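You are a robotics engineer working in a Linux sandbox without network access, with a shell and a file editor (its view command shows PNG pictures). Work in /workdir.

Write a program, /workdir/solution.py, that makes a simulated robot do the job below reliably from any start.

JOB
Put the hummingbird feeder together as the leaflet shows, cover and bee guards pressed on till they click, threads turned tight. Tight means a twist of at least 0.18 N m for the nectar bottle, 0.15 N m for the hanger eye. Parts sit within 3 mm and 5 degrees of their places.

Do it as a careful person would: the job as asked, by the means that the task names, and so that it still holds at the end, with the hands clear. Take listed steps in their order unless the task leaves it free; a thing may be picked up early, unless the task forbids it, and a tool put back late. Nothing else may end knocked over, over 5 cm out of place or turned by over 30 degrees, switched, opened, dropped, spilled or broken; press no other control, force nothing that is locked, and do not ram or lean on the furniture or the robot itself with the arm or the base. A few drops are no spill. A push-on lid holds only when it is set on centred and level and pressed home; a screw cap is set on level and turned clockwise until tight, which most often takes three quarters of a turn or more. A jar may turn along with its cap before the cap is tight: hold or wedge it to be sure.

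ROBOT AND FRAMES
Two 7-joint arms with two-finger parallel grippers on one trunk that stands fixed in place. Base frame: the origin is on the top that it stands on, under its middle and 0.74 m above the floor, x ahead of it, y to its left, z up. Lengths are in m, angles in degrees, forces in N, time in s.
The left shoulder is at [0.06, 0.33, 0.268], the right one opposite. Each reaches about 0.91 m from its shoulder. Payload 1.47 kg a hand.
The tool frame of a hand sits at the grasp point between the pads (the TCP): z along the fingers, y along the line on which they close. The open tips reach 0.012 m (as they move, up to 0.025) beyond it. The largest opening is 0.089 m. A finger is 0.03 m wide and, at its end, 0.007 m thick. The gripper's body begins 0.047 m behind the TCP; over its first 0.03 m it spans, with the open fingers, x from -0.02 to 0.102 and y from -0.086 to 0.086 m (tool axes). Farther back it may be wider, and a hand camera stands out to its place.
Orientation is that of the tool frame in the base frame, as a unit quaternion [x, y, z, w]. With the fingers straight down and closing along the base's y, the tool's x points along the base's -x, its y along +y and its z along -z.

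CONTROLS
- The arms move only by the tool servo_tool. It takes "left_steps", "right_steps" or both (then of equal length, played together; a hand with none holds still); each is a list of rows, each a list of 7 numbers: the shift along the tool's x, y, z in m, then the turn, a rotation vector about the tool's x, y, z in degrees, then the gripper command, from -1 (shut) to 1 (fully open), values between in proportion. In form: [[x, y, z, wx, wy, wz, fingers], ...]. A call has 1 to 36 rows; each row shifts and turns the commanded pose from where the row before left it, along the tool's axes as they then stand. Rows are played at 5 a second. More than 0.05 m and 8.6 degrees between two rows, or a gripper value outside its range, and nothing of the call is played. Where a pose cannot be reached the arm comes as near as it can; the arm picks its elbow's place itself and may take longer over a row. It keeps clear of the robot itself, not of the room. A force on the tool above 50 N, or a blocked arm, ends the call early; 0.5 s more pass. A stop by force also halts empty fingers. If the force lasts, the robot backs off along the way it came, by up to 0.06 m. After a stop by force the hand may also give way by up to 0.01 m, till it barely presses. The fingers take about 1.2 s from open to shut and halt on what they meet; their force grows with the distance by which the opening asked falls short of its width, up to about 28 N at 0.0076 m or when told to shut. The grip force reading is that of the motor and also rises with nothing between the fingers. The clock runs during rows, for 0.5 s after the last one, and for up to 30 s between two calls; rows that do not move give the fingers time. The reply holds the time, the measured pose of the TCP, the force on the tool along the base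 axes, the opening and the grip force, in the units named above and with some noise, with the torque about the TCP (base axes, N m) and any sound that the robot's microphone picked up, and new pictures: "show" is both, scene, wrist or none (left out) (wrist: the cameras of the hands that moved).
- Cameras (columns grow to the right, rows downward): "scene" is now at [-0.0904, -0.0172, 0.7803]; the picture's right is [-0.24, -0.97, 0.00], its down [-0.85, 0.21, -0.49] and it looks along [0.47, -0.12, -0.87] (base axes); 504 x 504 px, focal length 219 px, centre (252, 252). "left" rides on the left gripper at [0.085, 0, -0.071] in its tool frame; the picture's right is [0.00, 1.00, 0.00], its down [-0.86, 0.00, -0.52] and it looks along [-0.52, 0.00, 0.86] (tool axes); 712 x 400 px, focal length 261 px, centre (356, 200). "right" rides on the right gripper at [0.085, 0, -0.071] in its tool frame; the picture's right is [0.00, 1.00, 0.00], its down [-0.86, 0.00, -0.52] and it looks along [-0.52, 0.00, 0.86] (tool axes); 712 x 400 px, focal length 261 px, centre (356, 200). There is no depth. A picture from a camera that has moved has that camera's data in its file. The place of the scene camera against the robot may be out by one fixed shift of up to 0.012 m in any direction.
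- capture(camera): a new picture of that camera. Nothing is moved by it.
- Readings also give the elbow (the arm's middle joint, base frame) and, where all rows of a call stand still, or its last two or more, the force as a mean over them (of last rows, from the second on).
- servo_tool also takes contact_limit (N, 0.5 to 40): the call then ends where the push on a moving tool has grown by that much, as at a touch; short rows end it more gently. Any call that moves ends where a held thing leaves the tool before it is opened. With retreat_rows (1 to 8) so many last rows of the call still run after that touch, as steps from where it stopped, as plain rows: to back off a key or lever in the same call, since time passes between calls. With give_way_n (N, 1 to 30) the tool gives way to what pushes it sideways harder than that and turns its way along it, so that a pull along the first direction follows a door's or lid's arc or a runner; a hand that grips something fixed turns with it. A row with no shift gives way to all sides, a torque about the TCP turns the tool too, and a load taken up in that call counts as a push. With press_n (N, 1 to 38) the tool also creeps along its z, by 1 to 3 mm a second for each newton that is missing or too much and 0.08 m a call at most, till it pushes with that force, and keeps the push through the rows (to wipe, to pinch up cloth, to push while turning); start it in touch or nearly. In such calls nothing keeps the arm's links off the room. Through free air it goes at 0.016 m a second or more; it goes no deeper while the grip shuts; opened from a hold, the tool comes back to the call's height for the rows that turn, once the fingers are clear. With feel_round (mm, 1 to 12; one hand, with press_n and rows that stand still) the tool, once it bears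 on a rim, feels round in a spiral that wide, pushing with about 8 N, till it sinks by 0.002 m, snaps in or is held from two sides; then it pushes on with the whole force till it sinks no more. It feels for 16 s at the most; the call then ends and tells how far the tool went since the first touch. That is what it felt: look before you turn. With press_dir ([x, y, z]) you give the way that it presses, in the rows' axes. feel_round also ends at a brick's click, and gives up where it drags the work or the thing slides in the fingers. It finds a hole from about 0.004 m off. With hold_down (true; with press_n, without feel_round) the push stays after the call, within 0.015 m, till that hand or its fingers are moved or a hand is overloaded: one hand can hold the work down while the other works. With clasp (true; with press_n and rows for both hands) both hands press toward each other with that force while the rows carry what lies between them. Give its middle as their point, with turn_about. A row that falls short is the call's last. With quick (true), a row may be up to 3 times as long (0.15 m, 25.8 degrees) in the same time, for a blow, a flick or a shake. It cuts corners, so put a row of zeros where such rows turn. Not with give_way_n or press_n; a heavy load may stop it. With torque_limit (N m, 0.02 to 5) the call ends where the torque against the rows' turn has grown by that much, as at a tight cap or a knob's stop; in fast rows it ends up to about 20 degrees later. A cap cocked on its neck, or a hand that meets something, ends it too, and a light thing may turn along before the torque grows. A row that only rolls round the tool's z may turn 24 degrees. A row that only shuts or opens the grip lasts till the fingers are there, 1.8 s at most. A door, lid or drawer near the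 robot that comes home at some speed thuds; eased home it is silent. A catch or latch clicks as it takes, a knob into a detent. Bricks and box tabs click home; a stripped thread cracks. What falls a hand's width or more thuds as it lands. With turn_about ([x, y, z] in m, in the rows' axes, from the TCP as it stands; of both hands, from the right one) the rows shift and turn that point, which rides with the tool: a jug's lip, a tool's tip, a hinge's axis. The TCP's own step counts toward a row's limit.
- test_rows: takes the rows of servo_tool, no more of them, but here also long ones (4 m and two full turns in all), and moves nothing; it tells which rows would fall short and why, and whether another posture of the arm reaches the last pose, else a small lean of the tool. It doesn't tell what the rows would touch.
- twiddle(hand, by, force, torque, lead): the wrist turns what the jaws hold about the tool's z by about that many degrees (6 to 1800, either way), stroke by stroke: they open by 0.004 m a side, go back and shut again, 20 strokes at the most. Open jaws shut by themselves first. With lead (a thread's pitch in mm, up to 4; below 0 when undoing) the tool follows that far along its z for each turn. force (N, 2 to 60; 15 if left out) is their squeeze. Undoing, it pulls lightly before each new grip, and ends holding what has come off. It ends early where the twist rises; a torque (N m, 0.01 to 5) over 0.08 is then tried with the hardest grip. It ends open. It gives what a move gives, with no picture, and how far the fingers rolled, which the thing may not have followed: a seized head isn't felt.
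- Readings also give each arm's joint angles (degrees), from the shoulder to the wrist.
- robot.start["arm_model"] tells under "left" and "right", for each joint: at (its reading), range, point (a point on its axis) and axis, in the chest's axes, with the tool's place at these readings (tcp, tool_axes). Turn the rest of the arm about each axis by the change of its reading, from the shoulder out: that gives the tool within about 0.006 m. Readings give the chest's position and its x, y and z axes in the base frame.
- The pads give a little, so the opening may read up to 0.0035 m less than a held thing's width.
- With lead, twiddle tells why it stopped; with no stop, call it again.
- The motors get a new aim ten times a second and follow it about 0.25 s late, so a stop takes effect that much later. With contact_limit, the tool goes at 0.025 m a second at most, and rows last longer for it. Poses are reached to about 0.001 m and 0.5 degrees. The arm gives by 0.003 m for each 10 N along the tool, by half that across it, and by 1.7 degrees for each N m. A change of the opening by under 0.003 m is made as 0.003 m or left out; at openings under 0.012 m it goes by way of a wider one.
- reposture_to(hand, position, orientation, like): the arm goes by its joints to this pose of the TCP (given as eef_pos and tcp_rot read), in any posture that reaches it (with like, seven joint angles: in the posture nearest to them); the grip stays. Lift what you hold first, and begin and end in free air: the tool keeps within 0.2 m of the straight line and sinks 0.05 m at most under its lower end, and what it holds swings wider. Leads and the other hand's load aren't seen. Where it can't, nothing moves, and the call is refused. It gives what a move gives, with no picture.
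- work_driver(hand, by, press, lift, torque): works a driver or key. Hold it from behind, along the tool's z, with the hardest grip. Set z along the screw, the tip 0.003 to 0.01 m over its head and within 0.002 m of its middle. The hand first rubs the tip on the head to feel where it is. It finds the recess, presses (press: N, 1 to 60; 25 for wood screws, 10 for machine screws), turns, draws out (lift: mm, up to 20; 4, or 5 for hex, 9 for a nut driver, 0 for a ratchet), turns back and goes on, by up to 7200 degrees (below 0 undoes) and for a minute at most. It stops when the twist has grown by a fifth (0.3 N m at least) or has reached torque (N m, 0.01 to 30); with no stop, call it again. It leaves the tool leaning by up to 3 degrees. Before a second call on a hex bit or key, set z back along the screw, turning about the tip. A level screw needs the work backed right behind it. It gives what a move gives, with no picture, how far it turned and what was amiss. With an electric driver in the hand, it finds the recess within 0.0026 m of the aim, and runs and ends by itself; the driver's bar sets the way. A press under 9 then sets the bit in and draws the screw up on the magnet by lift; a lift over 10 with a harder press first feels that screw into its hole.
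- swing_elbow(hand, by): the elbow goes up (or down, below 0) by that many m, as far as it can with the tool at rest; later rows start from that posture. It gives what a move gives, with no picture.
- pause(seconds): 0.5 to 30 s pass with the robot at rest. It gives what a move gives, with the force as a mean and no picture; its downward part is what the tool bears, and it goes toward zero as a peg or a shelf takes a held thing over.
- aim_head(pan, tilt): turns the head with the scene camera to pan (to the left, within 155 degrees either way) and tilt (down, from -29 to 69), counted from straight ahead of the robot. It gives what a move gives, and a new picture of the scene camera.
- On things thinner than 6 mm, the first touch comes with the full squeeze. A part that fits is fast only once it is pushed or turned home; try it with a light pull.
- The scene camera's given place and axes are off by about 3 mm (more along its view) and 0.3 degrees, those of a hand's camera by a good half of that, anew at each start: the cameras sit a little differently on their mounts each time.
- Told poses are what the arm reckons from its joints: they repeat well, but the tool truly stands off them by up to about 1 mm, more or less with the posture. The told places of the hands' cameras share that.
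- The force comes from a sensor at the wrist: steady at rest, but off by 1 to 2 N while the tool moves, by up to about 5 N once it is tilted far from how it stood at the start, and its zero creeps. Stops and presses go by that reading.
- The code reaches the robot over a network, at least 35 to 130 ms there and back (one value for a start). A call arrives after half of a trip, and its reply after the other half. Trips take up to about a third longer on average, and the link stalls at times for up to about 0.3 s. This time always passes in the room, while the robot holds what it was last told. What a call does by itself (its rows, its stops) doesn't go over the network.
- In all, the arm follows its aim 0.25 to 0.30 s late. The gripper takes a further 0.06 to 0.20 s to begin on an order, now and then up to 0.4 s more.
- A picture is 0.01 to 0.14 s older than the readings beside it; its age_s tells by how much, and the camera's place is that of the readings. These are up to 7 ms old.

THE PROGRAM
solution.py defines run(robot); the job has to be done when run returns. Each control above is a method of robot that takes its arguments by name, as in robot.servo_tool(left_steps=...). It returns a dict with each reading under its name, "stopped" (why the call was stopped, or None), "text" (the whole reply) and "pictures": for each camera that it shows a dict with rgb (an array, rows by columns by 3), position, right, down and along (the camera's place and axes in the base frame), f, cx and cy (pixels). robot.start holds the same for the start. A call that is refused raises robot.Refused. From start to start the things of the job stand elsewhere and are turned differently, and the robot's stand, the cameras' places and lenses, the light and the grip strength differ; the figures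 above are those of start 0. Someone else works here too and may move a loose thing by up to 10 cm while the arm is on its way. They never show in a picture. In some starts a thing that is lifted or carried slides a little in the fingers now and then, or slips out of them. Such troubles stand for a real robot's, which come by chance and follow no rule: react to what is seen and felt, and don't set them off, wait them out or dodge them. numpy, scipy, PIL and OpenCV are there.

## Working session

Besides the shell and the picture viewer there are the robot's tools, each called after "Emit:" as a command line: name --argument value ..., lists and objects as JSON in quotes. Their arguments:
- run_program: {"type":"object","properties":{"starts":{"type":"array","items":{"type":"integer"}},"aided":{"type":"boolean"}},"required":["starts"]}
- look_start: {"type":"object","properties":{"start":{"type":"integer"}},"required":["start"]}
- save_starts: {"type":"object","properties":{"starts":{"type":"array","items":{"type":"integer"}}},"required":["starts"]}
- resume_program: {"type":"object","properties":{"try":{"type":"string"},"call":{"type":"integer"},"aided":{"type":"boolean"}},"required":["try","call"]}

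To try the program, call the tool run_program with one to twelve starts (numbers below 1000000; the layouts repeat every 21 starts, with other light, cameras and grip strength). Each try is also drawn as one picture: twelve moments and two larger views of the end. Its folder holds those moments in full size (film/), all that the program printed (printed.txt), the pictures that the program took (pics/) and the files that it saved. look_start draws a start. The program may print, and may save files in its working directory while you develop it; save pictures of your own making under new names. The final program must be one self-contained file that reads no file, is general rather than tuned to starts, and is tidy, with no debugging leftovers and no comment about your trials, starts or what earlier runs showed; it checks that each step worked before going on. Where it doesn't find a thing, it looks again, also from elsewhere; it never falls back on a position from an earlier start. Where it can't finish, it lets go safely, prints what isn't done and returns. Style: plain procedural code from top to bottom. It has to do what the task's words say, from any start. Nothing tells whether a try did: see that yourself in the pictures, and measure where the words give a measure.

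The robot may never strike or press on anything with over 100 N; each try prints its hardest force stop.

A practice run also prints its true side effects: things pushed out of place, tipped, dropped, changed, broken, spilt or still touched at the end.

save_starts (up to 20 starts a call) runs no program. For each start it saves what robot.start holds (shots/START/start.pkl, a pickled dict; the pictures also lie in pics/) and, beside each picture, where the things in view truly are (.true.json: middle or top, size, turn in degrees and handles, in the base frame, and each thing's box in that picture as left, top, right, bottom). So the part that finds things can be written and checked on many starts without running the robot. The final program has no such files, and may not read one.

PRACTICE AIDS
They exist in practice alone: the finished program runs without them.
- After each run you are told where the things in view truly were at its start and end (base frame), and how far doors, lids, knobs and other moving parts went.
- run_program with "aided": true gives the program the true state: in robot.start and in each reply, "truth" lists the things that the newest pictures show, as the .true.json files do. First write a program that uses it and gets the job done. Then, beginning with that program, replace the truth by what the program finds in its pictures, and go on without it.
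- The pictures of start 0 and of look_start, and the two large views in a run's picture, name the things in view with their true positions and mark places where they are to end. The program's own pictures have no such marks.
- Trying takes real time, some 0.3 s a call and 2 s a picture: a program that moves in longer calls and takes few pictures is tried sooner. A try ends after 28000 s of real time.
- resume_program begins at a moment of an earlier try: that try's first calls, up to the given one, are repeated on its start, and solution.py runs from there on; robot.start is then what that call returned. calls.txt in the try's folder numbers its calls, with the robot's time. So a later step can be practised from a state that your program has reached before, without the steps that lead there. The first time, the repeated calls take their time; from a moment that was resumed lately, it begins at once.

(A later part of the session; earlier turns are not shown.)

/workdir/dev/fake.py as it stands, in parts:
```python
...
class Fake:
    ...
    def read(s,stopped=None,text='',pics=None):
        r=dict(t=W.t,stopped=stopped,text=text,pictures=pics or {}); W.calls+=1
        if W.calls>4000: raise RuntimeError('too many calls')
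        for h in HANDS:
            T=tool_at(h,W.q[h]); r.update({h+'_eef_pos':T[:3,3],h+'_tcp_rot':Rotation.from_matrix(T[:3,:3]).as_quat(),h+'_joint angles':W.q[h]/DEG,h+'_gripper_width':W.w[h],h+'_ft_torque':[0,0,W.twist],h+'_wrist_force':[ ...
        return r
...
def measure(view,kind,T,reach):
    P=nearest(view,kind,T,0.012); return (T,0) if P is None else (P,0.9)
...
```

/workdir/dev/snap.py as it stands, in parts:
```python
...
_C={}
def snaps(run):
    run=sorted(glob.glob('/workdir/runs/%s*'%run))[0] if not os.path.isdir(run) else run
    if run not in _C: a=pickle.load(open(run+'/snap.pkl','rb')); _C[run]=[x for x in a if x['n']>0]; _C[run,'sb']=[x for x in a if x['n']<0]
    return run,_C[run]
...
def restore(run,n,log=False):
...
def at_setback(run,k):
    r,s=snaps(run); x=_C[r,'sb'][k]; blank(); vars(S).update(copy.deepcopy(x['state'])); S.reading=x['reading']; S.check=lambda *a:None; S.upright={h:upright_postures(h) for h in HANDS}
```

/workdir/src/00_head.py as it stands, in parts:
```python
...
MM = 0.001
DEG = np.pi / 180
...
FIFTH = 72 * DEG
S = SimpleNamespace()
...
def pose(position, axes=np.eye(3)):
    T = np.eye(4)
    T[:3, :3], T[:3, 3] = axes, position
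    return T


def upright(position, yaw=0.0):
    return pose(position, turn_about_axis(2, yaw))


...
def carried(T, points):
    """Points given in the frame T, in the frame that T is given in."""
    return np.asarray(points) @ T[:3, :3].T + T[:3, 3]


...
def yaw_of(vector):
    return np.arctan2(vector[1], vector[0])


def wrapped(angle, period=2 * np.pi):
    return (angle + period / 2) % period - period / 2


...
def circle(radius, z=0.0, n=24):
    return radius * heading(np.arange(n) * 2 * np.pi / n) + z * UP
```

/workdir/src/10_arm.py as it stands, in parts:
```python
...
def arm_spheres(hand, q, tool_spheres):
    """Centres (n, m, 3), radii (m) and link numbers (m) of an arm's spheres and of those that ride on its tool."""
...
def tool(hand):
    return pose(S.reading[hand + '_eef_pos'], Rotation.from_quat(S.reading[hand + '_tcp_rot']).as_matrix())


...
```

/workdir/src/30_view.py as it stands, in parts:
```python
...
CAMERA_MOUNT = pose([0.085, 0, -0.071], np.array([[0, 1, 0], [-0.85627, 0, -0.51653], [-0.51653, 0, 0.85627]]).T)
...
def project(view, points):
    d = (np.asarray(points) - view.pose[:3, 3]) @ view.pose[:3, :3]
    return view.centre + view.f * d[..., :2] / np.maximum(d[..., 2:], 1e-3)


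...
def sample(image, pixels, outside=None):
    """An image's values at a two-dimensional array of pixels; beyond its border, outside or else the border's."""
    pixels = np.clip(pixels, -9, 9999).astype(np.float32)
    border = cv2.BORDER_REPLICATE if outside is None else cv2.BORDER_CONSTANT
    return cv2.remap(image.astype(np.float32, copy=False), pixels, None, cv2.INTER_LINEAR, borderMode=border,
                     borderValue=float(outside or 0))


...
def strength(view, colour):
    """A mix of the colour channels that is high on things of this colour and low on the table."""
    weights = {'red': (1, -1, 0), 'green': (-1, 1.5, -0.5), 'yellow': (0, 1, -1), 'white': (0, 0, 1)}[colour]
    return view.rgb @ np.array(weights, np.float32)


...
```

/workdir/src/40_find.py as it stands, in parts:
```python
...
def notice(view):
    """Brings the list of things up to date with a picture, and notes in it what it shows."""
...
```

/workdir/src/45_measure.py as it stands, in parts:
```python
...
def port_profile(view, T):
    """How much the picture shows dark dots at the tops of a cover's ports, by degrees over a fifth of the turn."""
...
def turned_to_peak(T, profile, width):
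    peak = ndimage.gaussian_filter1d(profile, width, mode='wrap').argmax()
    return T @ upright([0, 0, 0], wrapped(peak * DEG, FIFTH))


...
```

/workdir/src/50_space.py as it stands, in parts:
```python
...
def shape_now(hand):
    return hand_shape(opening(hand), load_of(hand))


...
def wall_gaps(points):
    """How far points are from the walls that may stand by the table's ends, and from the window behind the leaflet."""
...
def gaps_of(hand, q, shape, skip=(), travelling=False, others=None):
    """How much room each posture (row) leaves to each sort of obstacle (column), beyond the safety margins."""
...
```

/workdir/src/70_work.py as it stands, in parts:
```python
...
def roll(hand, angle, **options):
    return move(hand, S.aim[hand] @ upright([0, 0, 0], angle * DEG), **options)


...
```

View /workdir/runs/034_start136/film.png

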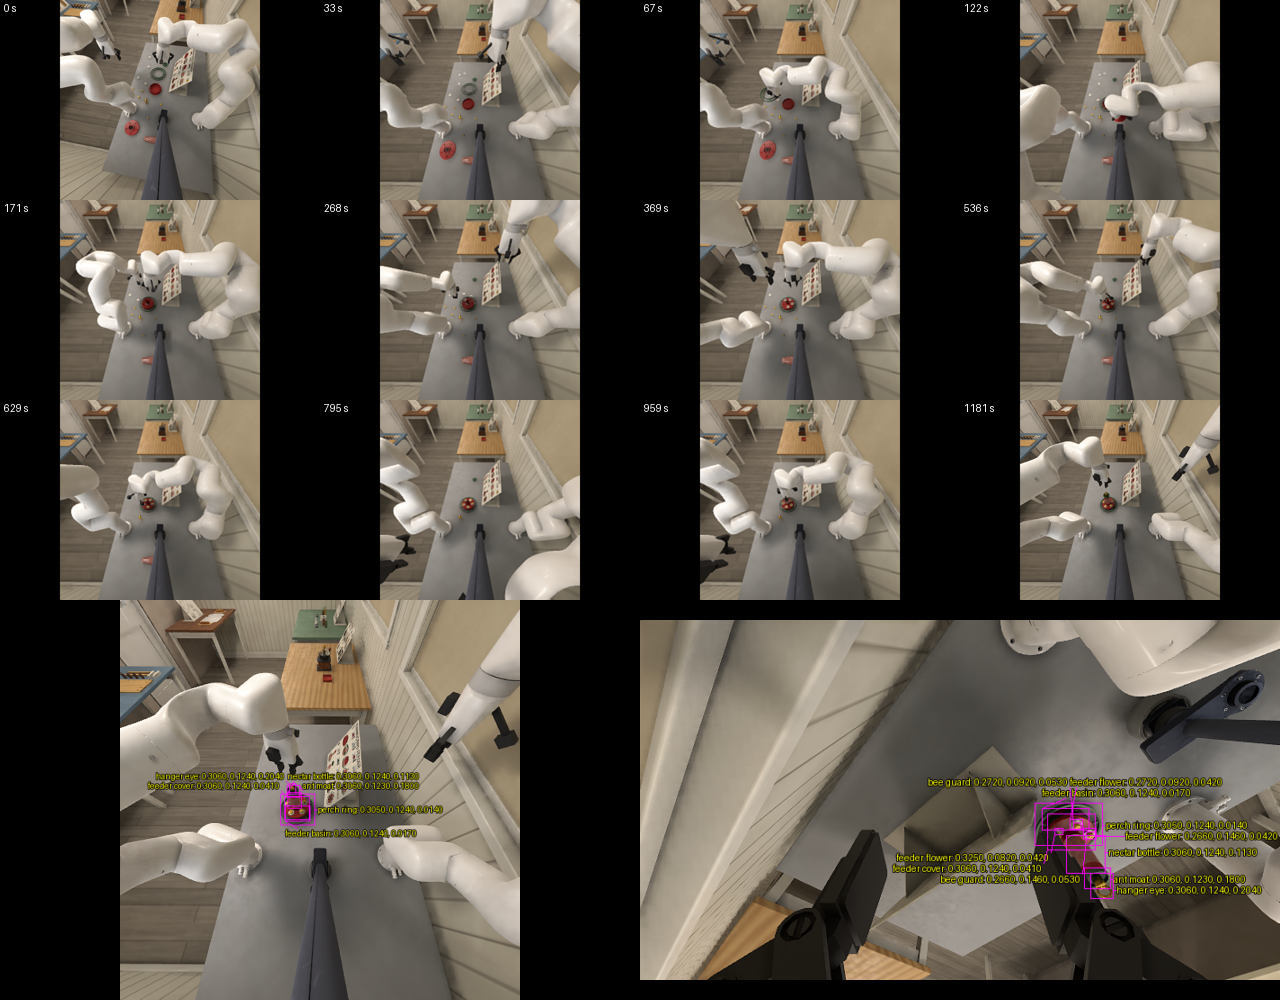

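```bash
cd /workdir; cat > tmp/t1.py <<'EOF'
exec(open('/workdir/dev/snap.py').read())
np.set_printoptions(precision=3,suppress=True,linewidth=200)
at_setback('034_start136',4)
C=pickle.load(open('runs/034_start136/calls.pkl','rb'))
print(S.table, S.leaflet[:2,3])
for n,k,o in C:
    if 790<o['t']<806 and n=='reposture_to':
        q=np.radians(o['right_joint angles']); c,r,l=arm_spheres('right',q,shape_now('right'))
        g=wall_gaps(c)[0]-r; j=np.where(l>0,g,9).argmin()
        print(o['t'],np.array(k['like']),q/DEG,gaps_of('right',q,shape_now('right'),travelling=True)[0],l[j],c[0,j],r[j],(S.table[:,2]-S.table[:,:2]@c[0,j,:2]-r[j]))
        if o['stopped']: print(o['text'][:600])
EOF
python tmp/t1.py; sed -n 75,143p src/10_arm.py
```

```text
[[ 1.     0.     1.04 ]
 [ 0.     1.     0.395]
 [-1.     0.     0.44 ]
 [-0.    -1.     0.435]] [ 0.5  -0.13]
795.4 [ 95.99  -15.844  41.262 121.901  -9.716  45.671  98.501] [ 93.2 -16.3  43.8 121.7  -8.6  45.9  97.8] [0.008 0.152 0.081 0.452 0.305 0.042 0.232] 1 [ 0.062 -0.372  0.412] 0.051000000000000004 [0.927 0.716 0.451 0.012]
796.8 [100.781 -15.188  35.924 110.302 -33.332  32.443  85.703] [ 97.4 -16.   38.7 110.4 -31.4  31.9  84.6] [0.009 0.151 0.081 0.616 0.365 0.041 0.266] 1 [ 0.065 -0.371  0.412] 0.051000000000000004 [0.924 0.715 0.454 0.013]
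798.0 [103.176 -14.86   33.255 104.502 -45.14   25.828  79.304] [ 99.5 -15.6  36.1 104.8 -43.6  25.   78.5] [0.01  0.15  0.081 0.687 0.366 0.043 0.282] 1 [ 0.067 -0.37   0.412] 0.051000000000000004 [0.922 0.714 0.456 0.014]
799.1 [105.571 -14.532  30.586  98.703 -56.948  19.214  72.904] [102.  -14.9  33.4  98.7 -54.3  18.6  71.2] [0.012 0.149 0.081 0.707 0.363 0.046 0.298] 1 [-0.005 -0.37   0.365] 0.048 [0.997 0.717 0.387 0.017]
801.0 [107.967 -14.203  27.917  92.903 -68.756  12.6    66.505] [101.8 -13.3  32.5  93.8 -62.6  13.9  68.1] [0.015 0.146 0.081 0.712 0.36  0.029 0.31 ] 1 [-0.006 -0.367  0.365] 0.048 [0.998 0.714 0.386 0.02 ]
t: 801.0
left_eef_pos: [-0.1198, 0.2421, 0.4699]
left_tcp_rot: [0.827, 0.563, -0.001, 0.001]
left_wrist_force: [-0.3, 0.0, 0.2]
left_ft_torque: [-0.02, -0.05, 0.02]
left_gripper_width: 0.0269
left_grasp_force: 0.1
left_joint angles: [151.1, -43.7, 1.3, 111.6, 0.8, 112.0, -139.2]
left_elbow: [0.203, 0.41, 0.5158]
right_eef_pos: [-0.3894, 0.0405, 0.7222]
right_tcp_rot: [-0.335, -0.605, -0.356, 0.628]
right_wrist_force: [-2.1, -1.5, -1.9]
right_ft_torque: [0.16, 0.11, -0.42]
right_gripper_width: 0.0517
right_grasp_force: 28.2
right_joint angles: [101.8, -13.3, 32.5, 93.8, -62.6, 13.9, 68.1]
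right
803.8 [ 75.887  -6.394  60.534 103.462 -49.369  25.37   71.7  ] [ 74.8  -6.6  61.5 103.5 -49.5  25.4  72. ] [0.034 0.15  0.081 0.64  0.365 0.031 0.285] 1 [ 0.055 -0.347  0.417] 0.051000000000000004 [0.934 0.691 0.444 0.037]
805.1 [ 49.975   0.511  88.569 113.124 -36.139  36.84   75.3  ] [ 59.8  -0.8  78.1 113.7 -34.6  35.5  74.3] [0.047 0.149 0.081 0.504 0.337 0.016 0.257] 1 [ 0.059 -0.331  0.378] 0.052000000000000005 [0.929 0.674 0.447 0.052]
def tip_reach(opening):
    """How far the fingertips stand beyond the TCP."""
    return np.sqrt(0.055 ** 2 - (opening - 0.0178) ** 2 / 4) - 0.030


def chain(*knots):
    """Spheres (x, y, z, radius) strung along a line through such knots, which are given in mm."""
    knots = np.array(knots, float)
    parts = [knots[:1]]
    for a, b in zip(knots, knots[1:]):
        n = int(np.ceil(np.linalg.norm(b[:3] - a[:3]) / min(a[3], b[3])))
        parts.append(np.linspace(a, b, n + 1)[1:])
    return np.vstack(parts) * MM


LINK_SPHERES = [
    chain((0, 0, -75, 52), (0, -25, 0, 54), (0, 30, 0, 54)),
    chain((0, 78, -5, 48), (0, 72, 100, 48), (0, 0, 110, 52), (0, 0, 190, 50)),
    chain((5, 5, 235, 50), (52, 25, 293, 50), (52, -30, 293, 50)),
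    chain((0, -65, 0, 46), (-70, -60, 60, 44), (-77, -15, 95, 50), (-77, 0, 170, 46)),
    chain((0, 0, -130, 46), (0, 0, -100, 46), (0, -45, -60, 40), (0, -45, 0, 42)),
    chain((0, 15, 0, 46), (-76, 0, -5, 46), (-76, 0, 70, 42)),
]
HAND_SPHERES = np.vstack([chain((0, 0, -135, 40), (0, -22, -104, 38), (0, 22, -104, 38)),
                          chain((0, -40, -68, 23), (0, 40, -68, 23)),
                          chain((40, 0, -110, 14), (68, 0, -90, 14)), chain((83, 0, -76, 26))])
FIXED_SPHERES = np.vstack(
    [chain((0, 0, 15, 48), (0, 0, 70, 42), (-5, 0, 125, 22), (-150, 0, 740, 20)), chain((-130, 0, 820, 70)),
     chain((30, 0, 90, 28), (-65, 0, 80, 32))]
    + [chain((60, y, -12, 66), (60, y, 50, 52), (60, y, 140, 52), (60, y, 268, 66)) for y in (330, -330)]
    + [chain((-15, y, 30, 28)) for y in (330, -330)])


def finger_spheres(opening):
    """Spheres round both fingers and their links, in the tool's frame."""
    tip, half = tip_reach(opening) / MM, opening / 2 / MM
    one = [(x, half + 3.5, tip - back, 5) for x in (-11, 0, 11) for back in (4, 13)]
    one += [(x, half + 5, tip - 25, 8) for x in (-8, 8)]
    one += [(0, half + 10, tip - 42, 17), (0, 0.75 * half + 30, tip - 68, 22)]
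    return np.vstack([one, np.array(one) * [1, -1, 1, 1]]) * MM


def arm_spheres(hand, q, tool_spheres):
    """Centres (n, m, 3), radii (m) and link numbers (m) of an arm's spheres and of those that ride on its tool."""
    P, R = link_frames(hand, q)
    mirror = [1, JOINT_SIGN[hand][0], 1, 1]
    groups = [(j, spheres * mirror) for j, spheres in enumerate(LINK_SPHERES)] + [(7, tool_spheres)]
    centres = [P[:, j, None] + spheres[:, :3] @ R[:, j].transpose(0, 2, 1) for j, spheres in groups]
    return (np.concatenate(centres, axis=1), np.concatenate([spheres[:, 3] for _, spheres in groups]),
            np.concatenate([np.full(len(spheres), j) for j, spheres in groups]))


def standing_spheres(hand, q):
    centres, radii, _ = arm_spheres(hand, q, np.vstack([HAND_SPHERES, finger_spheres(WIDE_OPEN)]))
    return np.column_stack([centres[0], radii])


def joints(hand):
    return np.radians(S.reading[hand + '_joint angles'])


def tool(hand):
    return pose(S.reading[hand + '_eef_pos'], Rotation.from_quat(S.reading[hand + '_tcp_rot']).as_matrix())


def opening(hand):
    return S.reading[hand + '_gripper_width']
```

```bash
cd /workdir; cat src/35_room.py | head -50; cat > tmp/t1.py <<'EOF'
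exec(open('/workdir/dev/snap.py').read())
np.set_printoptions(precision=3,suppress=True,linewidth=200)
restore('034_start136',20); tab=S.table; ims=[]
for n in (5,13):
    v=restore('034_start136',n); im=cv2.resize(v.raw[...,::-1],None,fx=1.5,fy=1.5,interpolation=cv2.INTER_CUBIC)
    for z,c in ((0,(0,0,255)),(0.37,(255,0,0))):
      for x in np.arange(-0.44,1.04,0.04):
        for y in (tab[1,2],-tab[3,2]):
            if z and y>0: continue
            p=project(v,np.array([x,y,z]))*1.5; cv2.circle(im,tuple(np.round(p).astype(int).tolist()),1,c,-1)
    ims.append(im); print(v.camera)
cv2.imwrite('tmp/a.png',np.hstack([i for i in ims if i.shape==ims[-1].shape]))
EOF
python tmp/t1.py
```

```text
# ---------------------------------------------------------------- the table and the leaflet

MAP_HALF, MAP_STEP = 1.5, 0.01
TABLE_SIZE = np.array([1.48, 0.83])


def table_votes(view, points):
    """1 where points of the table's plane show its colour, -1 where they show a warmer one, 0 where unseen."""
    rgb = cv2.GaussianBlur(view.rgb, (0, 0), 1.2) + 0.02
    votes = np.clip(2.5 - 33 * np.log(rgb[..., 0] / rgb[..., 2]), -1, 1)
    votes[view.hidden] = 0
    return sample(votes, project(view, points), 0)


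def find_table(views):
    """The table's edges as rows (nx, ny, d), short and long by turns: where its rectangle covers most of its colour."""
    grid = level_grid(np.zeros(3), MAP_HALF, MAP_STEP)
    votes = np.clip(sum(table_votes(view, grid) for view in views) / 2, -1, 1)
    holds_robot = (np.abs(grid[..., :2]) < TABLE_SIZE / 2 - 0.1).all(axis=-1)
    fits = []
    for yaw in np.arange(0, 180, 0.75) * DEG:
        turned = sample(votes, (grid @ turn_about_axis(2, yaw).T)[..., 1::-1] / MAP_STEP + len(grid) // 2, -1)
        covered = ndimage.uniform_filter(turned, 2 * np.round(TABLE_SIZE / 2 / MAP_STEP) + 1)[holds_robot]
        fits.append((covered.max(), yaw, grid[holds_robot][covered.argmax(), :2]))
    _, yaw, middle = max(fits, key=lambda fit: fit[0])
    reach = np.r_[TABLE_SIZE / 2 + middle, TABLE_SIZE / 2 - middle]
    return np.column_stack([heading(yaw + np.arange(4) * 90 * DEG)[:, :2], reach])


def paper_votes(view, points):
    """1 where printed paper hides points of the table, -1 where the plain table shows, 0 where neither does."""
    rgb = cv2.GaussianBlur(view.rgb, (0, 0), 0.8) + 0.02
    light, warmth, window = rgb.mean(axis=2), np.log(rgb[..., 0] / rgb[..., 2]), np.ones((5, 5))
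    even = cv2.dilate(light, window) < 1.12 * cv2.erode(light, window)
    paper = (light > 1.25) & (warmth > 0.03) & (warmth < 0.2)
    paper = cv2.morphologyEx(paper.astype(np.uint8), cv2.MORPH_CLOSE, np.ones((9, 9))) > 0
    votes = np.where(paper, 1., -1. * (even & (np.abs(warmth) < 0.05) & ((light < 1.25) | (warmth < 0.02))))
    votes[view.hidden] = 0
    return sample(votes, project(view, points), 0)


def find_leaflet(views):
    """The pose of the wedge that covers most of the paper and least of the plain table in the pictures."""
    grid = level_grid(np.zeros(3), MAP_HALF, 1.5 * MAP_STEP)
    votes = np.array([paper_votes(view, grid) for view in views]) * (inside_table(grid) > 0.02)
    seen = votes != 0
    origins = np.repeat([view.pose[:3, 3] for view in views], seen.sum(axis=(1, 2)), axis=0)
    directions = np.vstack([grid[where] for where in seen]) - origins
    directions /= np.linalg.norm(directions, axis=1)[:, None]
    gains = votes[seen]
right
scene
```

View /workdir/tmp/a.png

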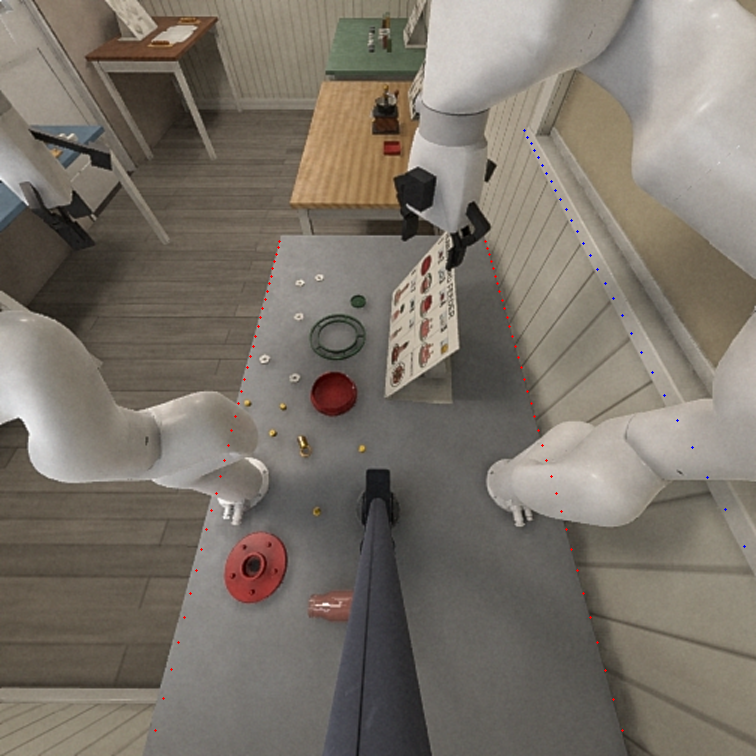

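```bash
cd /workdir; cat > tmp/t1.py <<'EOF'
exec(open('/workdir/dev/snap.py').read())
np.set_printoptions(precision=3,suppress=True,linewidth=200)
for d in sorted(glob.glob('/workdir/runs/034*')):
    r,s=snaps(d); out=[]
    for x,y in zip(s,s[1:]):
        st=x['state']; T={t['name']:t for t in x['truth'] or []}
        if st['held'] is not None and st['held'].kind=='cover' and x['cam']!='scene':
            v=restore(d,x['n']); ld=S.held; P=tool(ld.hand)@ld.pose
            e1=wrapped(yaw_of(P[:3,0])/DEG-(T['feeder cover']['yaw']+90),72) if 'feeder cover' in T else 99
            e2=wrapped(y['state']['feeder_yaw']/DEG-(T['perch ring']['yaw']+90),72) if 'perch ring' in T else 99
            Y={t['name']:t for t in y['truth'] or []}
            out.append('p%d held err %.1f ring err %.1f ring turned %s cover vs believed %s'%(x['n'],e1,e2,Y['perch ring']['yaw']-T['perch ring']['yaw'] if 'perch ring' in Y and 'perch ring' in T else None, round(wrapped(y['state']['feeder_yaw']/DEG-(Y['feeder cover']['yaw']+90),72),1) if 'feeder cover' in Y else None))
    print(d[-3:],out); _C.clear()
EOF
python tmp/t1.py
```

```text
132 ['p19 held err -0.2 ring err 0.0 ring turned -1.0 cover vs believed 2.0']
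133 ['p19 held err -0.1 ring err -1.0 ring turned 0.0 cover vs believed -1.0']
134 ['p19 held err -0.1 ring err -0.0 ring turned -1.0 cover vs believed 1.0']
135 ['p21 held err 2.7 ring err -1.0 ring turned -1.0 cover vs believed 5.0']
136 ['p19 held err 0.1 ring err 0.0 ring turned -1.0 cover vs believed 1.0']
137 ['p19 held err -0.2 ring err -0.0 ring turned -1.0 cover vs believed 1.0']
138 []
139 ['p19 held err -0.2 ring err 1.0 ring turned 0.0 cover vs believed 1.0']
140 ['p19 held err -0.2 ring err -0.0 ring turned 0.0 cover vs believed 1.0']
141 ['p19 held err -2.0 ring err 0.0 ring turned 0.0 cover vs believed -2.0']
142 ['p22 held err -0.1 ring err 2.0 ring turned 0.0 cover vs believed 0.0']
143 ['p19 held err -0.1 ring err -1.0 ring turned -1.0 cover vs believed -0.0']
```

```bash
cd /workdir; cat > tmp/t1.py <<'EOF'
exec(open('/workdir/dev/snap.py').read())
np.set_printoptions(precision=3,suppress=True,linewidth=200)
for d in sorted(glob.glob('/workdir/runs/034*')+glob.glob('/workdir/runs/027*')):
    r,s=snaps(d); out=[]
    for w,x in zip(s,s[1:]):
        st=x['state']; T={t['name']:t for t in x['truth'] or []}; W={t['name']:t for t in w['truth'] or []}
        if st['held'] is not None and st['held'].kind=='cover' and x['cam']!='scene' and 'feeder cover' in T:
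            v=restore(d,x['n']); ld=S.held; P=tool(ld.hand)@ld.pose
            e1=wrapped(yaw_of(P[:3,0])/DEG-(T['feeder cover']['yaw']+90),72)
            pr=port_profile(v,P); Q=turned_to_peak(P,pr,1); k=pr.argmax()
            e2=wrapped(yaw_of(Q[:3,0])/DEG-(T['feeder cover']['yaw']+90),72)
            out.append('held err %.1f measured err %.1f peak %.2f second %.2f'%(e1,e2,pr.max(),np.roll(pr,-k)[6:-5].max()))
            if w['state']['held'] is None and 'feeder cover' in W:
                v=restore(d,w['n']); t=W['feeder cover']; M,sh=measure(v,'cover',upright(np.array(t['centre'])*[1,1,0],0),0.006)
                out.append('table err %.1f'%wrapped(yaw_of(M[:3,0])/DEG-(t['yaw']+90),72))
    print(d[-3:],out); _C.clear()
EOF
python tmp/t1.py
```

```text
120 ['held err 0.0 measured err 0.0 peak 2.77 second 0.12', 'table err -0.0']
121 ['held err 4.0 measured err -0.0 peak 2.43 second 0.07', 'table err 0.0']
122 ['held err -20.0 measured err 0.0 peak 2.95 second 0.22', 'table err 0.0']
123 ['held err 0.0 measured err 0.0 peak 2.77 second 0.16', 'table err 0.0']
124 ['held err 1.1 measured err 0.1 peak 2.54 second 0.16', 'table err 0.0']
125 ['held err 0.1 measured err 0.1 peak 2.80 second 0.18', 'table err -0.0']
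126 ['held err 1.0 measured err 0.0 peak 2.02 second 0.20', 'table err 0.0', 'held err 0.9 measured err -0.1 peak 2.37 second 0.24', 'table err -0.0']
127 ['held err -1.1 measured err -0.1 peak 2.64 second 0.12', 'table err -0.0']
128 ['held err -3.9 measured err 0.1 peak 2.31 second 0.31', 'table err -0.0']
129 ['held err -0.1 measured err -0.1 peak 2.83 second 0.29', 'table err 0.0']
130 ['held err -0.1 measured err -0.1 peak 2.71 second 0.31', 'table err 0.0']
131 ['held err 0.1 measured err 0.1 peak 2.61 second 0.12', 'table err -0.0']
132 ['held err -0.2 measured err -0.2 peak 2.56 second 0.17', 'table err 0.0']
133 ['held err -0.1 measured err -0.1 peak 2.32 second 0.10', 'table err -0.0']
134 ['held err -0.1 measured err -0.1 peak 2.64 second 0.15', 'table err 0.0']
135 ['held err 2.7 measured err -0.3 peak 2.21 second 0.27', 'table err 0.0']
136 ['held err 0.1 measured err -0.9 peak 2.40 second 0.21', 'table err 0.0']
137 ['held err -0.2 measured err -0.2 peak 2.31 second 0.21', 'table err -0.0']
138 []
139 ['held err -0.2 measured err -0.2 peak 2.70 second 0.16', 'table err 0.0']
140 ['held err -0.2 measured err -0.2 peak 2.71 second 0.16', 'table err 0.0']
141 ['held err -2.0 measured err -5.0 peak 0.70 second 0.47', 'table err 0.0']
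142 ['held err -0.1 measured err -0.1 peak 2.81 second 0.21', 'table err -0.0']
143 ['held err -0.1 measured err -0.1 peak 2.57 second 0.09', 'table err -0.0']
```

```bash
cd /workdir; ls; ls tmp | head -80 | tr '\n' ' '; cat > tmp/t1.py <<'EOF'
exec(open('/workdir/dev/snap.py').read())
np.set_printoptions(precision=3,suppress=True,linewidth=200)
for d in sorted(glob.glob('/workdir/runs/034*'))[:8]:
    r,s=snaps(d); out=[]
    for w,x,y in zip(s,s[1:],s[2:]):
        st=x['state']
        if st['held'] is not None and st['held'].kind=='flower' and x['cam']!='scene' and w['state']['held'] is None and len(y['state']['mounted'])>len(st['mounted']):
            def near(z,p): return min([t for t in z['truth'] if t['name']=='feeder flower'],key=lambda t:np.linalg.norm(np.array(t['centre'])-p))
            vars(S).update(st); S.reading=x['reading']; ld=S.held; P=tool(ld.hand)@ld.pose
            try: t=near(x,P[:3,3]); e1=wrapped(yaw_of(P[:3,0])/DEG-(t['yaw']+54),72) if np.linalg.norm(t['centre']-P[:3,3])<0.02 else 99
            except ValueError: e1=99
            b=[t for t in y['state']['things'] if t.kind=='basin'][0]; Q=b.pose@y['state']['mounted'][-1][1]
            t=near(y,Q[:3,3]); e2=wrapped(yaw_of(Q[:3,0])/DEG-(t['yaw']+54),72)
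            out.append('%.0f/%.0f(%.1f)'%(e1,e2,ld.width/MM))
    print(d[-3:],out); _C.clear()
EOF
python tmp/t1.py
```

```text
__pycache__
dev
pics
runs
shots
solution.py
src
start0
tmp
a.png a.py a.txt b.png b.txt calls.py cov.pkl drop.py e1.py e14.npy e2.py e3.py e4.py e5.py e6.py e7.py fake fake_a.txt fl.pkl g.npy gc.pkl gd.pkl gd.py inj.py m.png m0.png m1.png m2.png o.png pop.py rep.pkl rep.py res.txt room.pkl room2.pkl t1.py t16.py t_cov.py t_fl.py t_flip.py t_g.py t_g2.py t_g3.py t_ref.py t_ref2.py t_ring.py t_slide.py t_spoke.py truth.pkl v1.png v1.py v2.py v3.py v3.txt v4.py v5.py v6.py v7.py 132 ['5/4(28.1)', '2/2(27.6)', '7/7(28.3)', '-7/-7(28.3)', '9/9(28.3)']
133 ['-8/-8(28.3)', '-5/-5(27.9)', '-4/-4(28.3)', '-6/-6(28.3)', '9/9(28.3)']
134 ['-11/-10(28.9)', '-7/-7(28.5)', '-7/-7(28.5)', '11/10(28.9)', '-4/-4(28.1)']
135 ['8/8(28.4)', '1/1(27.5)', '1/1(27.5)', '-8/-8(28.4)', '-1/-1(27.5)']
136 ['3/3(27.9)', '5/4(27.9)', '-35/-35(27.9)', '-15/-16(28.9)', '1/0(27.5)']
137 ['-4/-3(28.1)', '-3/-4(28.1)', '-7/-6(28.4)', '3/3(28.1)', '-5/-6(28.4)']
138 []
139 ['-8/-8(28.5)', '-5/-4(27.9)', '1/1(27.6)', '-3/-2(27.9)', '3/2(27.9)']
```

```bash
cd /workdir; ls pics | head; cat > tmp/t1.py <<'EOF'
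exec(open('/workdir/dev/snap.py').read())
best=[]
for d in sorted(glob.glob('/workdir/runs/034*')):
    r,s=snaps(d)
    for x in s[13:]:
        if x['cam']=='scene': continue
        L=x['state']['leaflet']; rd=x['reading']; h=x['cam']
        T=pose(rd[h+'_eef_pos'],Rotation.from_quat(rd[h+'_tcp_rot']).as_matrix())@CAMERA_MOUNT
        v=SimpleNamespace(pose=T,f=261,centre=np.array([356,200]))
        for sx in (0.14,):
            p=carried(L,[sx,-0.068,0.05]); q=np.linalg.inv(T)@np.r_[p,1]
            n=L[:3,:3]@np.array([0,-0.866,0.5]); to=T[:3,3]-p; dist=np.linalg.norm(to)
            px=project(v,p)
            if q[2]>0 and abs(px[0]-356)<280 and 40<px[1]<230: best.append((to@n/dist/dist,d,x['n'],px))
    _C.clear()
best.sort(key=lambda b:-b[0]); ims=[]
for sc,d,n,px in best[:4]:
    v=restore(d,n); L=S.leaflet
    u,w=np.meshgrid(np.linspace(-0.21,0.21,840),np.linspace(0.306,0,612))
    P=carried(L,np.stack([u,-0.0965+w*0.4988,w*0.8667],-1)); m=project(v,P).astype(np.float32)
    ims.append(cv2.remap(v.raw[...,::-1],m[...,0],m[...,1],cv2.INTER_CUBIC)); print(sc,d,n)
cv2.imwrite('tmp/a.png',np.vstack([np.hstack(ims[:2]),np.hstack(ims[2:])]))
EOF
python tmp/t1.py
```

```text
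4.314607679704222 /workdir/runs/034_start136 34
3.887803134879106 /workdir/runs/034_start136 36
3.7200672471930467 /workdir/runs/034_start143 44
3.6157284462963637 /workdir/runs/034_start132 59
```

View /workdir/tmp/a.png

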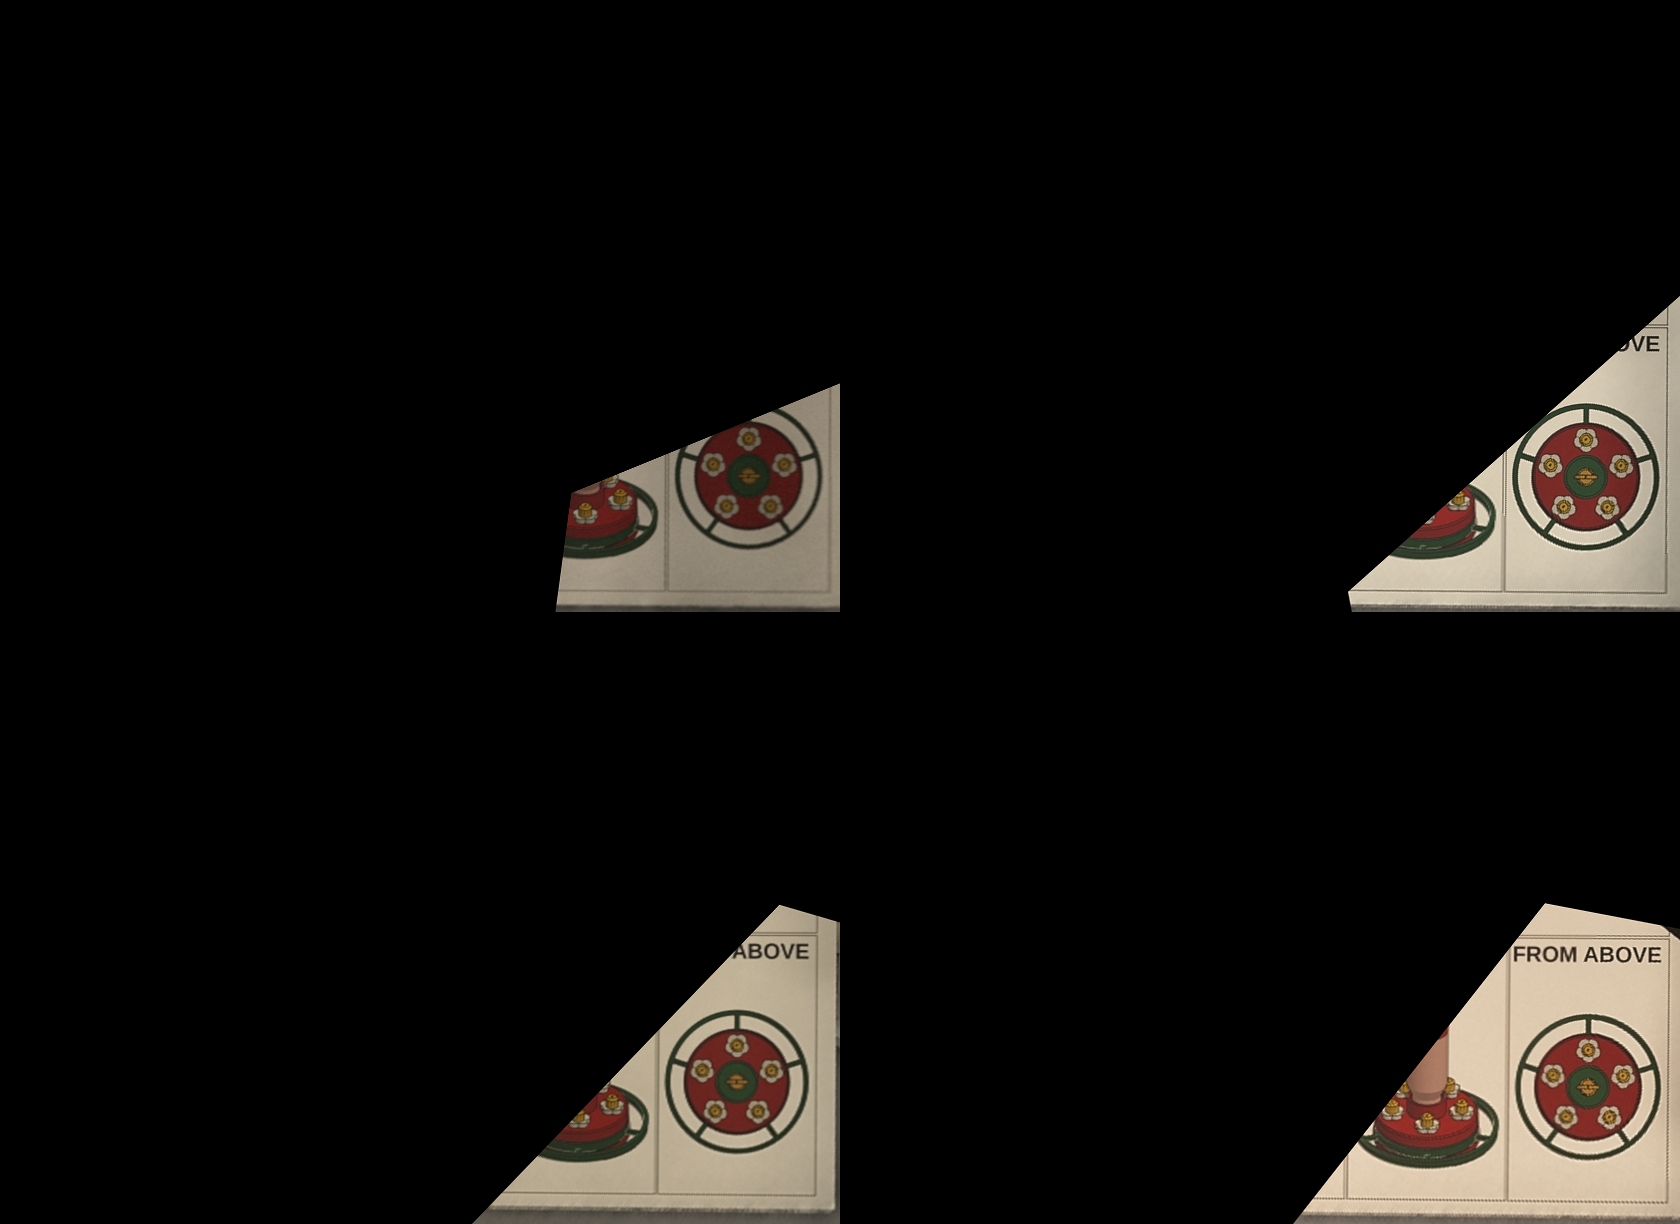

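```bash
cd /workdir; cat > tmp/t_fy.py <<'EOF'
exec(open('/workdir/dev/snap.py').read())
np.set_printoptions(precision=1,suppress=True,linewidth=220)
F='/workdir/tmp/fy.pkl'
if not os.path.exists(F):
  D=[]
  for d in sorted(glob.glob('/workdir/runs/034*')+glob.glob('/workdir/runs/027*')):
    r,s=snaps(d)
    for w,x in zip(s,s[1:]):
        st=x['state']
        if st['held'] is not None and st['held'].kind=='flower' and w['cam']!='scene' and w['state']['held'] is None:
            v=restore(d,w['n']); notice(v); p=carried(v.pose,[0,0,0.16])
            c=[t for t in w['truth'] if t['name']=='feeder flower' and t['centre'][2]<0.006]
            if not c: continue
            t=min(c,key=lambda t:np.linalg.norm(t['centre']-p))
            T,fit=measure(v,'flower',upright(np.array(t['centre'])*[1,1,0]),0.006)
            vars(S).update(st); S.reading=x['reading']; P=tool(S.held.hand)@S.held.pose
            h=[t for t in x['truth'] if t['name']=='feeder flower' and np.linalg.norm(t['centre']-P[:3,3])<0.02]
            D.append((d[-3:],SimpleNamespace(pose=v.pose,f=v.f,centre=v.centre),strength(v,'white').astype(np.float16),T,(t['yaw']+54)*DEG,wrapped(yaw_of(P[:3,0])/DEG-h[0]['yaw']-54,72) if h else np.nan))
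    _C.clear()
  pickle.dump(D,open(F,'wb'))
D=pickle.load(open(F,'rb'))
old=np.array([wrapped(yaw_of(T[:3,0])-tr,FIFTH)/DEG for _,v,im,T,tr,_ in D]); held=np.array([d[-1] for d in D])
print(len(D),'old',old[:40],'\nheld',held[:40])
for z in (8,7,6.5,6):
  for radii in ((13,14),(12.5,13.5,14.5),(14,),(14,15)):
    e=[]
    for _,v,im,T,tr,_ in D:
        val=sample(im.astype(np.float32),project(v,carried(T,np.array([circle(r*MM,z*MM,360) for r in radii])))).mean(axis=0)
        ph=np.angle(val@np.exp(5j*np.arange(360)*DEG))/5
        e.append(wrapped(yaw_of(T[:3,0])+ph-tr,FIFTH)/DEG)
    e=np.abs(e); print(z,radii,'med %.1f p90 %.1f'%(np.median(e),np.percentile(e,90)),np.sort(e)[-5:])
EOF
python tmp/t_fy.py
```

```text
127 old [-7. -4. -9.  2. -8. -3.  1.  4.  5.  9. 11.  5.  9.  7.  5.  9. -4. -5.  8. -5.  7. -7. -9. -9. -6.  8.  3. -6. -8.  1. 10. -9.  9.  5. -5. -1.  3.  1.  1. -3.] 
held [-7.2 -2.3 -9.5  1.1 -7.4 -0.7  1.4  3.9  3.7  8.2 11.1  4.5  8.9  6.9  4.1 -4.  -3.7 -6.   7.  -5.2  6.  -7.3 -7.6 -9.  -5.1  7.5  3.8 -5.6 -9.3  1.3 10.2 -8.4  9.   6.4 -5.1 -1.1  1.8  0.3  0.9 -2.6]
8 (13, 14) med 0.4 p90 1.0 [ 1.3  1.5  1.5  1.6 35.3]
8 (12.5, 13.5, 14.5) med 0.3 p90 0.9 [ 1.3  1.3  1.4  1.4 35.2]
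8 (14,) med 0.3 p90 0.9 [ 1.2  1.2  1.4  1.5 35.4]
8 (14, 15) med 0.3 p90 0.8 [ 0.9  1.   1.2  1.4 35.3]
7 (13, 14) med 0.4 p90 1.1 [ 1.6  1.7  1.9  5.5 35.3]
7 (12.5, 13.5, 14.5) med 0.3 p90 1.0 [ 1.5  1.5  1.7  1.8 35.3]
7 (14,) med 0.4 p90 1.1 [ 1.7  2.1  2.7  5.  35.4]
7 (14, 15) med 0.3 p90 0.8 [ 1.   1.1  1.2  1.8 35.3]
6.5 (13, 14) med 0.4 p90 1.1 [ 2.1  2.2  2.9 14.8 35.4]
6.5 (12.5, 13.5, 14.5) med 0.4 p90 1.1 [ 1.7  2.   2.2  2.4 35.3]
6.5 (14,) med 0.4 p90 1.3 [ 2.3  2.7  2.9  4.5 35.4]
6.5 (14, 15) med 0.4 p90 0.9 [ 1.2  1.3  1.3  2.1 35.4]
6 (13, 14) med 0.4 p90 1.1 [ 2.4  2.8  3.1 25.1 35.4]
6 (12.5, 13.5, 14.5) med 0.4 p90 1.2 [ 1.9  2.3  3.2  4.8 35.3]
6 (14,) med 0.4 p90 1.4 [ 3.5  3.9  4.7  5.7 35.4]
6 (14, 15) med 0.4 p90 1.0 [ 1.4  1.4  2.5  2.7 35.4]
```

```bash
cd /workdir; grep -n -E "NEW|SETBACK|mount fl|slipped" runs/034_start136/log.txt | head -20 | cut -c1-150; cat > tmp/t1.py <<'EOF'
exec(open('/workdir/dev/snap.py').read())
r,s=snaps('034_start136')
print([ (t['centre'],t['yaw'],t.get('tilt'),t['size']) for t in s[-1]['truth'] if t['name']=='feeder flower'])
for d in sorted(glob.glob('/workdir/runs/0[23]*')):
    try: r,s=snaps(d)
    except Exception: continue
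    seen={}
    for x in s:
        for t in x['truth'] or []:
            if t['name']=='feeder flower' and (t.get('tilt') or 0)>20 and t['centre'][2]<0.045: seen.setdefault((tuple(np.round(t['centre'],2)),t['tilt']),[]).append(x['n'])
    if seen: print(d[-12:],{k:v[:4] for k,v in seen.items()})
    _C.clear()
EOF
python tmp/t1.py | sed 's/np.float64//g'; cat tmp/t_flip.py | head -30
```

```text
39: 147.6 c93 p20 > mount flower ========= 
51: 178.8 c113 p21 SETBACK the flower slipped
53: 181.7 c116 p21 NEW flower [411.,104.,4.] tilt 0
54: 181.7 c116 p22 > mount flower ========= 
68: 224.8 c145 p25 > mount flower ========= 
80: 251.1 c163 p27 SETBACK the flower slipped
82: 254.1 c166 p27 NEW flower [448.,189.,4.] tilt 180
83: 254.1 c166 p28 > mount flower ========= 
97: 287.6 c190 p31 > mount flower ========= 
112: 323.1 c214 p33 NEW flower [351.,106.,42.] tilt 180
114: 323.1 c214 p34 > mount flower ========= 
128: 365.0 c241 p36 NEW flower [344.,106.,42.] tilt 180
130: 365.0 c241 p37 > mount flower ========= 
233: 620.2 c416 p54 NEW basin [303.,126.,17.] tilt 0
252: 666.7 c452 p57 SETBACK no free way for the right arm
259: 711.4 c477 p58 NEW bottle [-250.,-75.,76.] tilt 0
263: 721.4 c482 p59 SETBACK no free way for the right arm
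276: 801.0 c507 p61 SETBACK the right arm was stopped on its way
305: 964.6 c592 p64 NEW flower [333.,92.,42.] tilt 180
334:1060.8 c657 p70 NEW eye [500.,126.,27.] tilt 0
[([0.266, 0.146, 0.042], -32.0, 0, [0.029, 0.028, 0.008]), ([0.325, 0.082, 0.042], -156.0, 180, [0.029, 0.028, 0.008]), ([0.315, 0.169, 0.042], -120.0, 0, [0.029, 0.028, 0.008]), ([0.272, 0.092, 0.042], 22.0, 0, [0.029, 0.028, 0.008]), ([0.351, 0.129, 0.042], 23.0, 0, [0.029, 0.028, 0.008])]
023_start113 {(((0.27), (0.16), (0.01)), 90): [33, 34, 35, 36]}
/024_start11 {(((0.31), (-0.33), (0.0)), 180): [50, 51, 52, 53], (((0.38), (-0.35), (0.01)), 90): [57, 58, 59, 60]}
/024_start14 {(((0.59), (-0.13), (0.0)), 180): [57, 58, 59, 60], (((0.6), (-0.45), (0.01)), 90): [64, 65, 66, 67]}
s/024_start3 {(((0.36), (-0.43), (0.0)), 180): [57, 58, 59, 60]}
s/024_start5 {(((0.67), (-0.23), (0.01)), 90): [64, 65, 66, 67]}
s/025_start3 {(((0.36), (-0.43), (0.0)), 180): [1, 2, 3, 4], (((0.12), (-0.14), (0.0)), 180): [4, 5, 6, 7], (((0.08), (-0.1), (0.0)), 180): [28, 29, 30, 31], (((0.59), (-0.48), (0.04)), 180): [34, 35, 36, 37], (((0.67), (-0.5), (0.04)), 180): [47, 49, 50, 53]}
s/026_start5 {(((0.67), (-0.23), (0.01)), 90): [1, 2, 3, 4]}
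034_start136 {(((0.45), (0.19), (0.0)), 180): [28, 29, 32], (((0.35), (0.11), (0.04)), 180): [34, 35], (((0.34), (0.11), (0.04)), 180): [36, 37, 38, 39], (((0.34), (0.1), (0.04)), 180): [43, 44, 45, 46], (((0.33), (0.09), (0.04)), 180): [65, 66, 67, 68], (((0.32), (0.08), (0.04)), 180): [73]}
exec(open('/workdir/dev/snap.py').read())
for L in (3,5,11,14,8):
    world(L); S.cells=S.cells[inside_table(S.cells)>0.01]; S.seen=np.ones(len(S.cells),bool); S.upright={h:upright_postures(h) for h in HANDS}; S.site=known('basin')[0].pose[:3,3]
    rng=np.random.default_rng(L)
    for g in known('guard')[:3]:
        p=g.pose[:3,3].copy(); old=g.pose; out=[]
        for name,T in (('inv',pose(p+0.014*UP,np.diag([1.,-1,-1]))),('lie',lying('guard',p,rng.uniform(0,7)))):
            g.pose=T; t0=time.time(); pl=plan_moving(g,HANDS); out.append((name,pl and (pl.hand[0],pl.lean,pl.erect,round(float(pl.cost),1)),round(time.time()-t0,1)))
        g.pose=old; print(L,p[:2],out)
```

```bash
cd /workdir; cat > tmp/t1.py <<'EOF'
exec(open('/workdir/dev/snap.py').read())
ims=[]
for run,ns in (('034_start136',(28,29,32,23,34,73)),('023_start113',(33,34,35,36))):
  for n in ns:
    v=restore(run,n); fl=[t for t in v.truth if t['name']=='feeder flower']
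    c=[t for t in fl if t['tilt']>20] or [min(fl,key=lambda t:np.linalg.norm(t['centre']-v.pose[:3,3]))]
    t=c[0]; p=project(v,np.array(t['centre'])); s=0.028*v.f/np.linalg.norm(t['centre']-v.pose[:3,3])
    M=np.array([[s/130,0,p[0]-s],[0,s/130,p[1]-s]]); im=cv2.warpAffine(v.raw[...,::-1],M,(260,260),flags=cv2.INTER_CUBIC|cv2.WARP_INVERSE_MAP)
    cv2.putText(im,'%d t%d'%(n,t['tilt']),(3,15),0,0.5,(0,0,255)); ims.append(im)
cv2.imwrite('tmp/a.png',np.vstack([np.hstack(ims[:5]),np.hstack(ims[5:])]))
EOF
python tmp/t1.py
```

```text
(no output)
```

View /workdir/tmp/a.png

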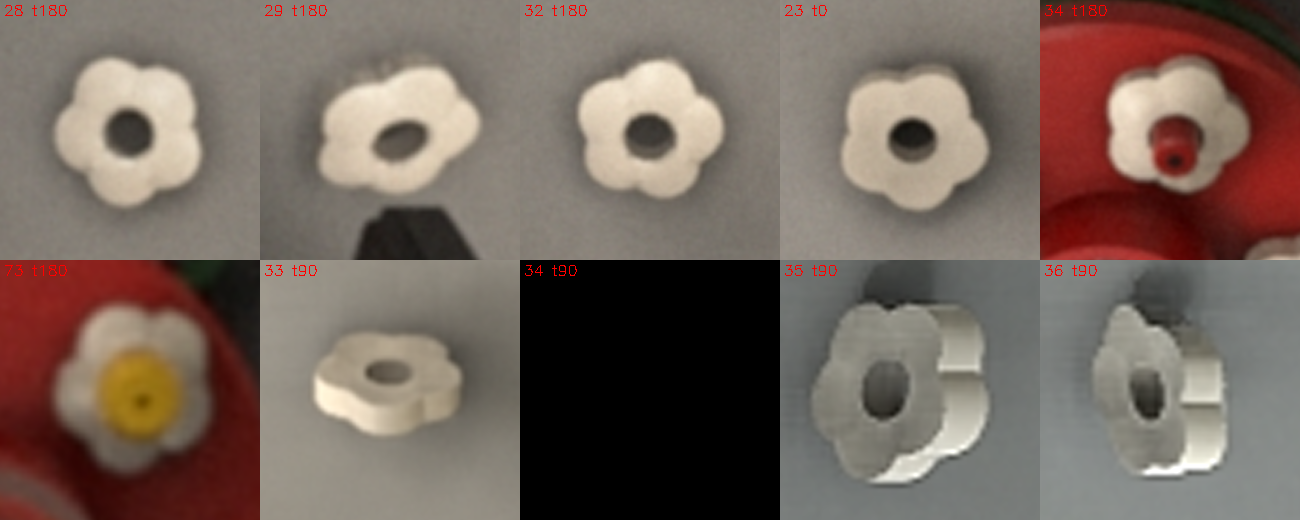

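```bash
cd /workdir; cat > tmp/t1.py <<'EOF'
exec(open('/workdir/dev/snap.py').read())
D=[]
for d in sorted(glob.glob('/workdir/runs/034*')+glob.glob('/workdir/runs/027*')+glob.glob('/workdir/runs/023*')):
    r,s=snaps(d)
    for x in s:
        st=x['state']; ld=st['held']
        if ld is not None and ld.kind=='flower' and x['cam']!='scene':
            S.reading=x['reading']; T=tool(ld.hand); P=T@ld.pose
            h=[t for t in x['truth'] if t['name']=='feeder flower' and np.linalg.norm(t['centre']-P[:3,3])<0.02]
            if h: D.append((ld.width/MM,((h[0]['centre']-T[:3,3])@T[:3,1])/MM*np.sign(ld.pose[1,3]),ld.pose[1,3]/MM))
    _C.clear()
D=np.array(D)
for a,b in((27,27.75),(27.75,28.15),(28.15,28.6),(28.6,30)):
    m=(D[:,0]>a)&(D[:,0]<=b); print(a,b,m.sum(),D[m,1].mean().round(2),D[m,1].std().round(2),np.abs(D[m,2]).mean())
EOF
python tmp/t1.py
```

```text
27 27.75 26 0.02 0.4 1.1
27.75 28.15 42 -0.02 0.54 1.1
28.15 28.6 108 0.02 0.41 1.0999999999999996
28.6 30 19 0.01 0.35 1.1000000000000003
```

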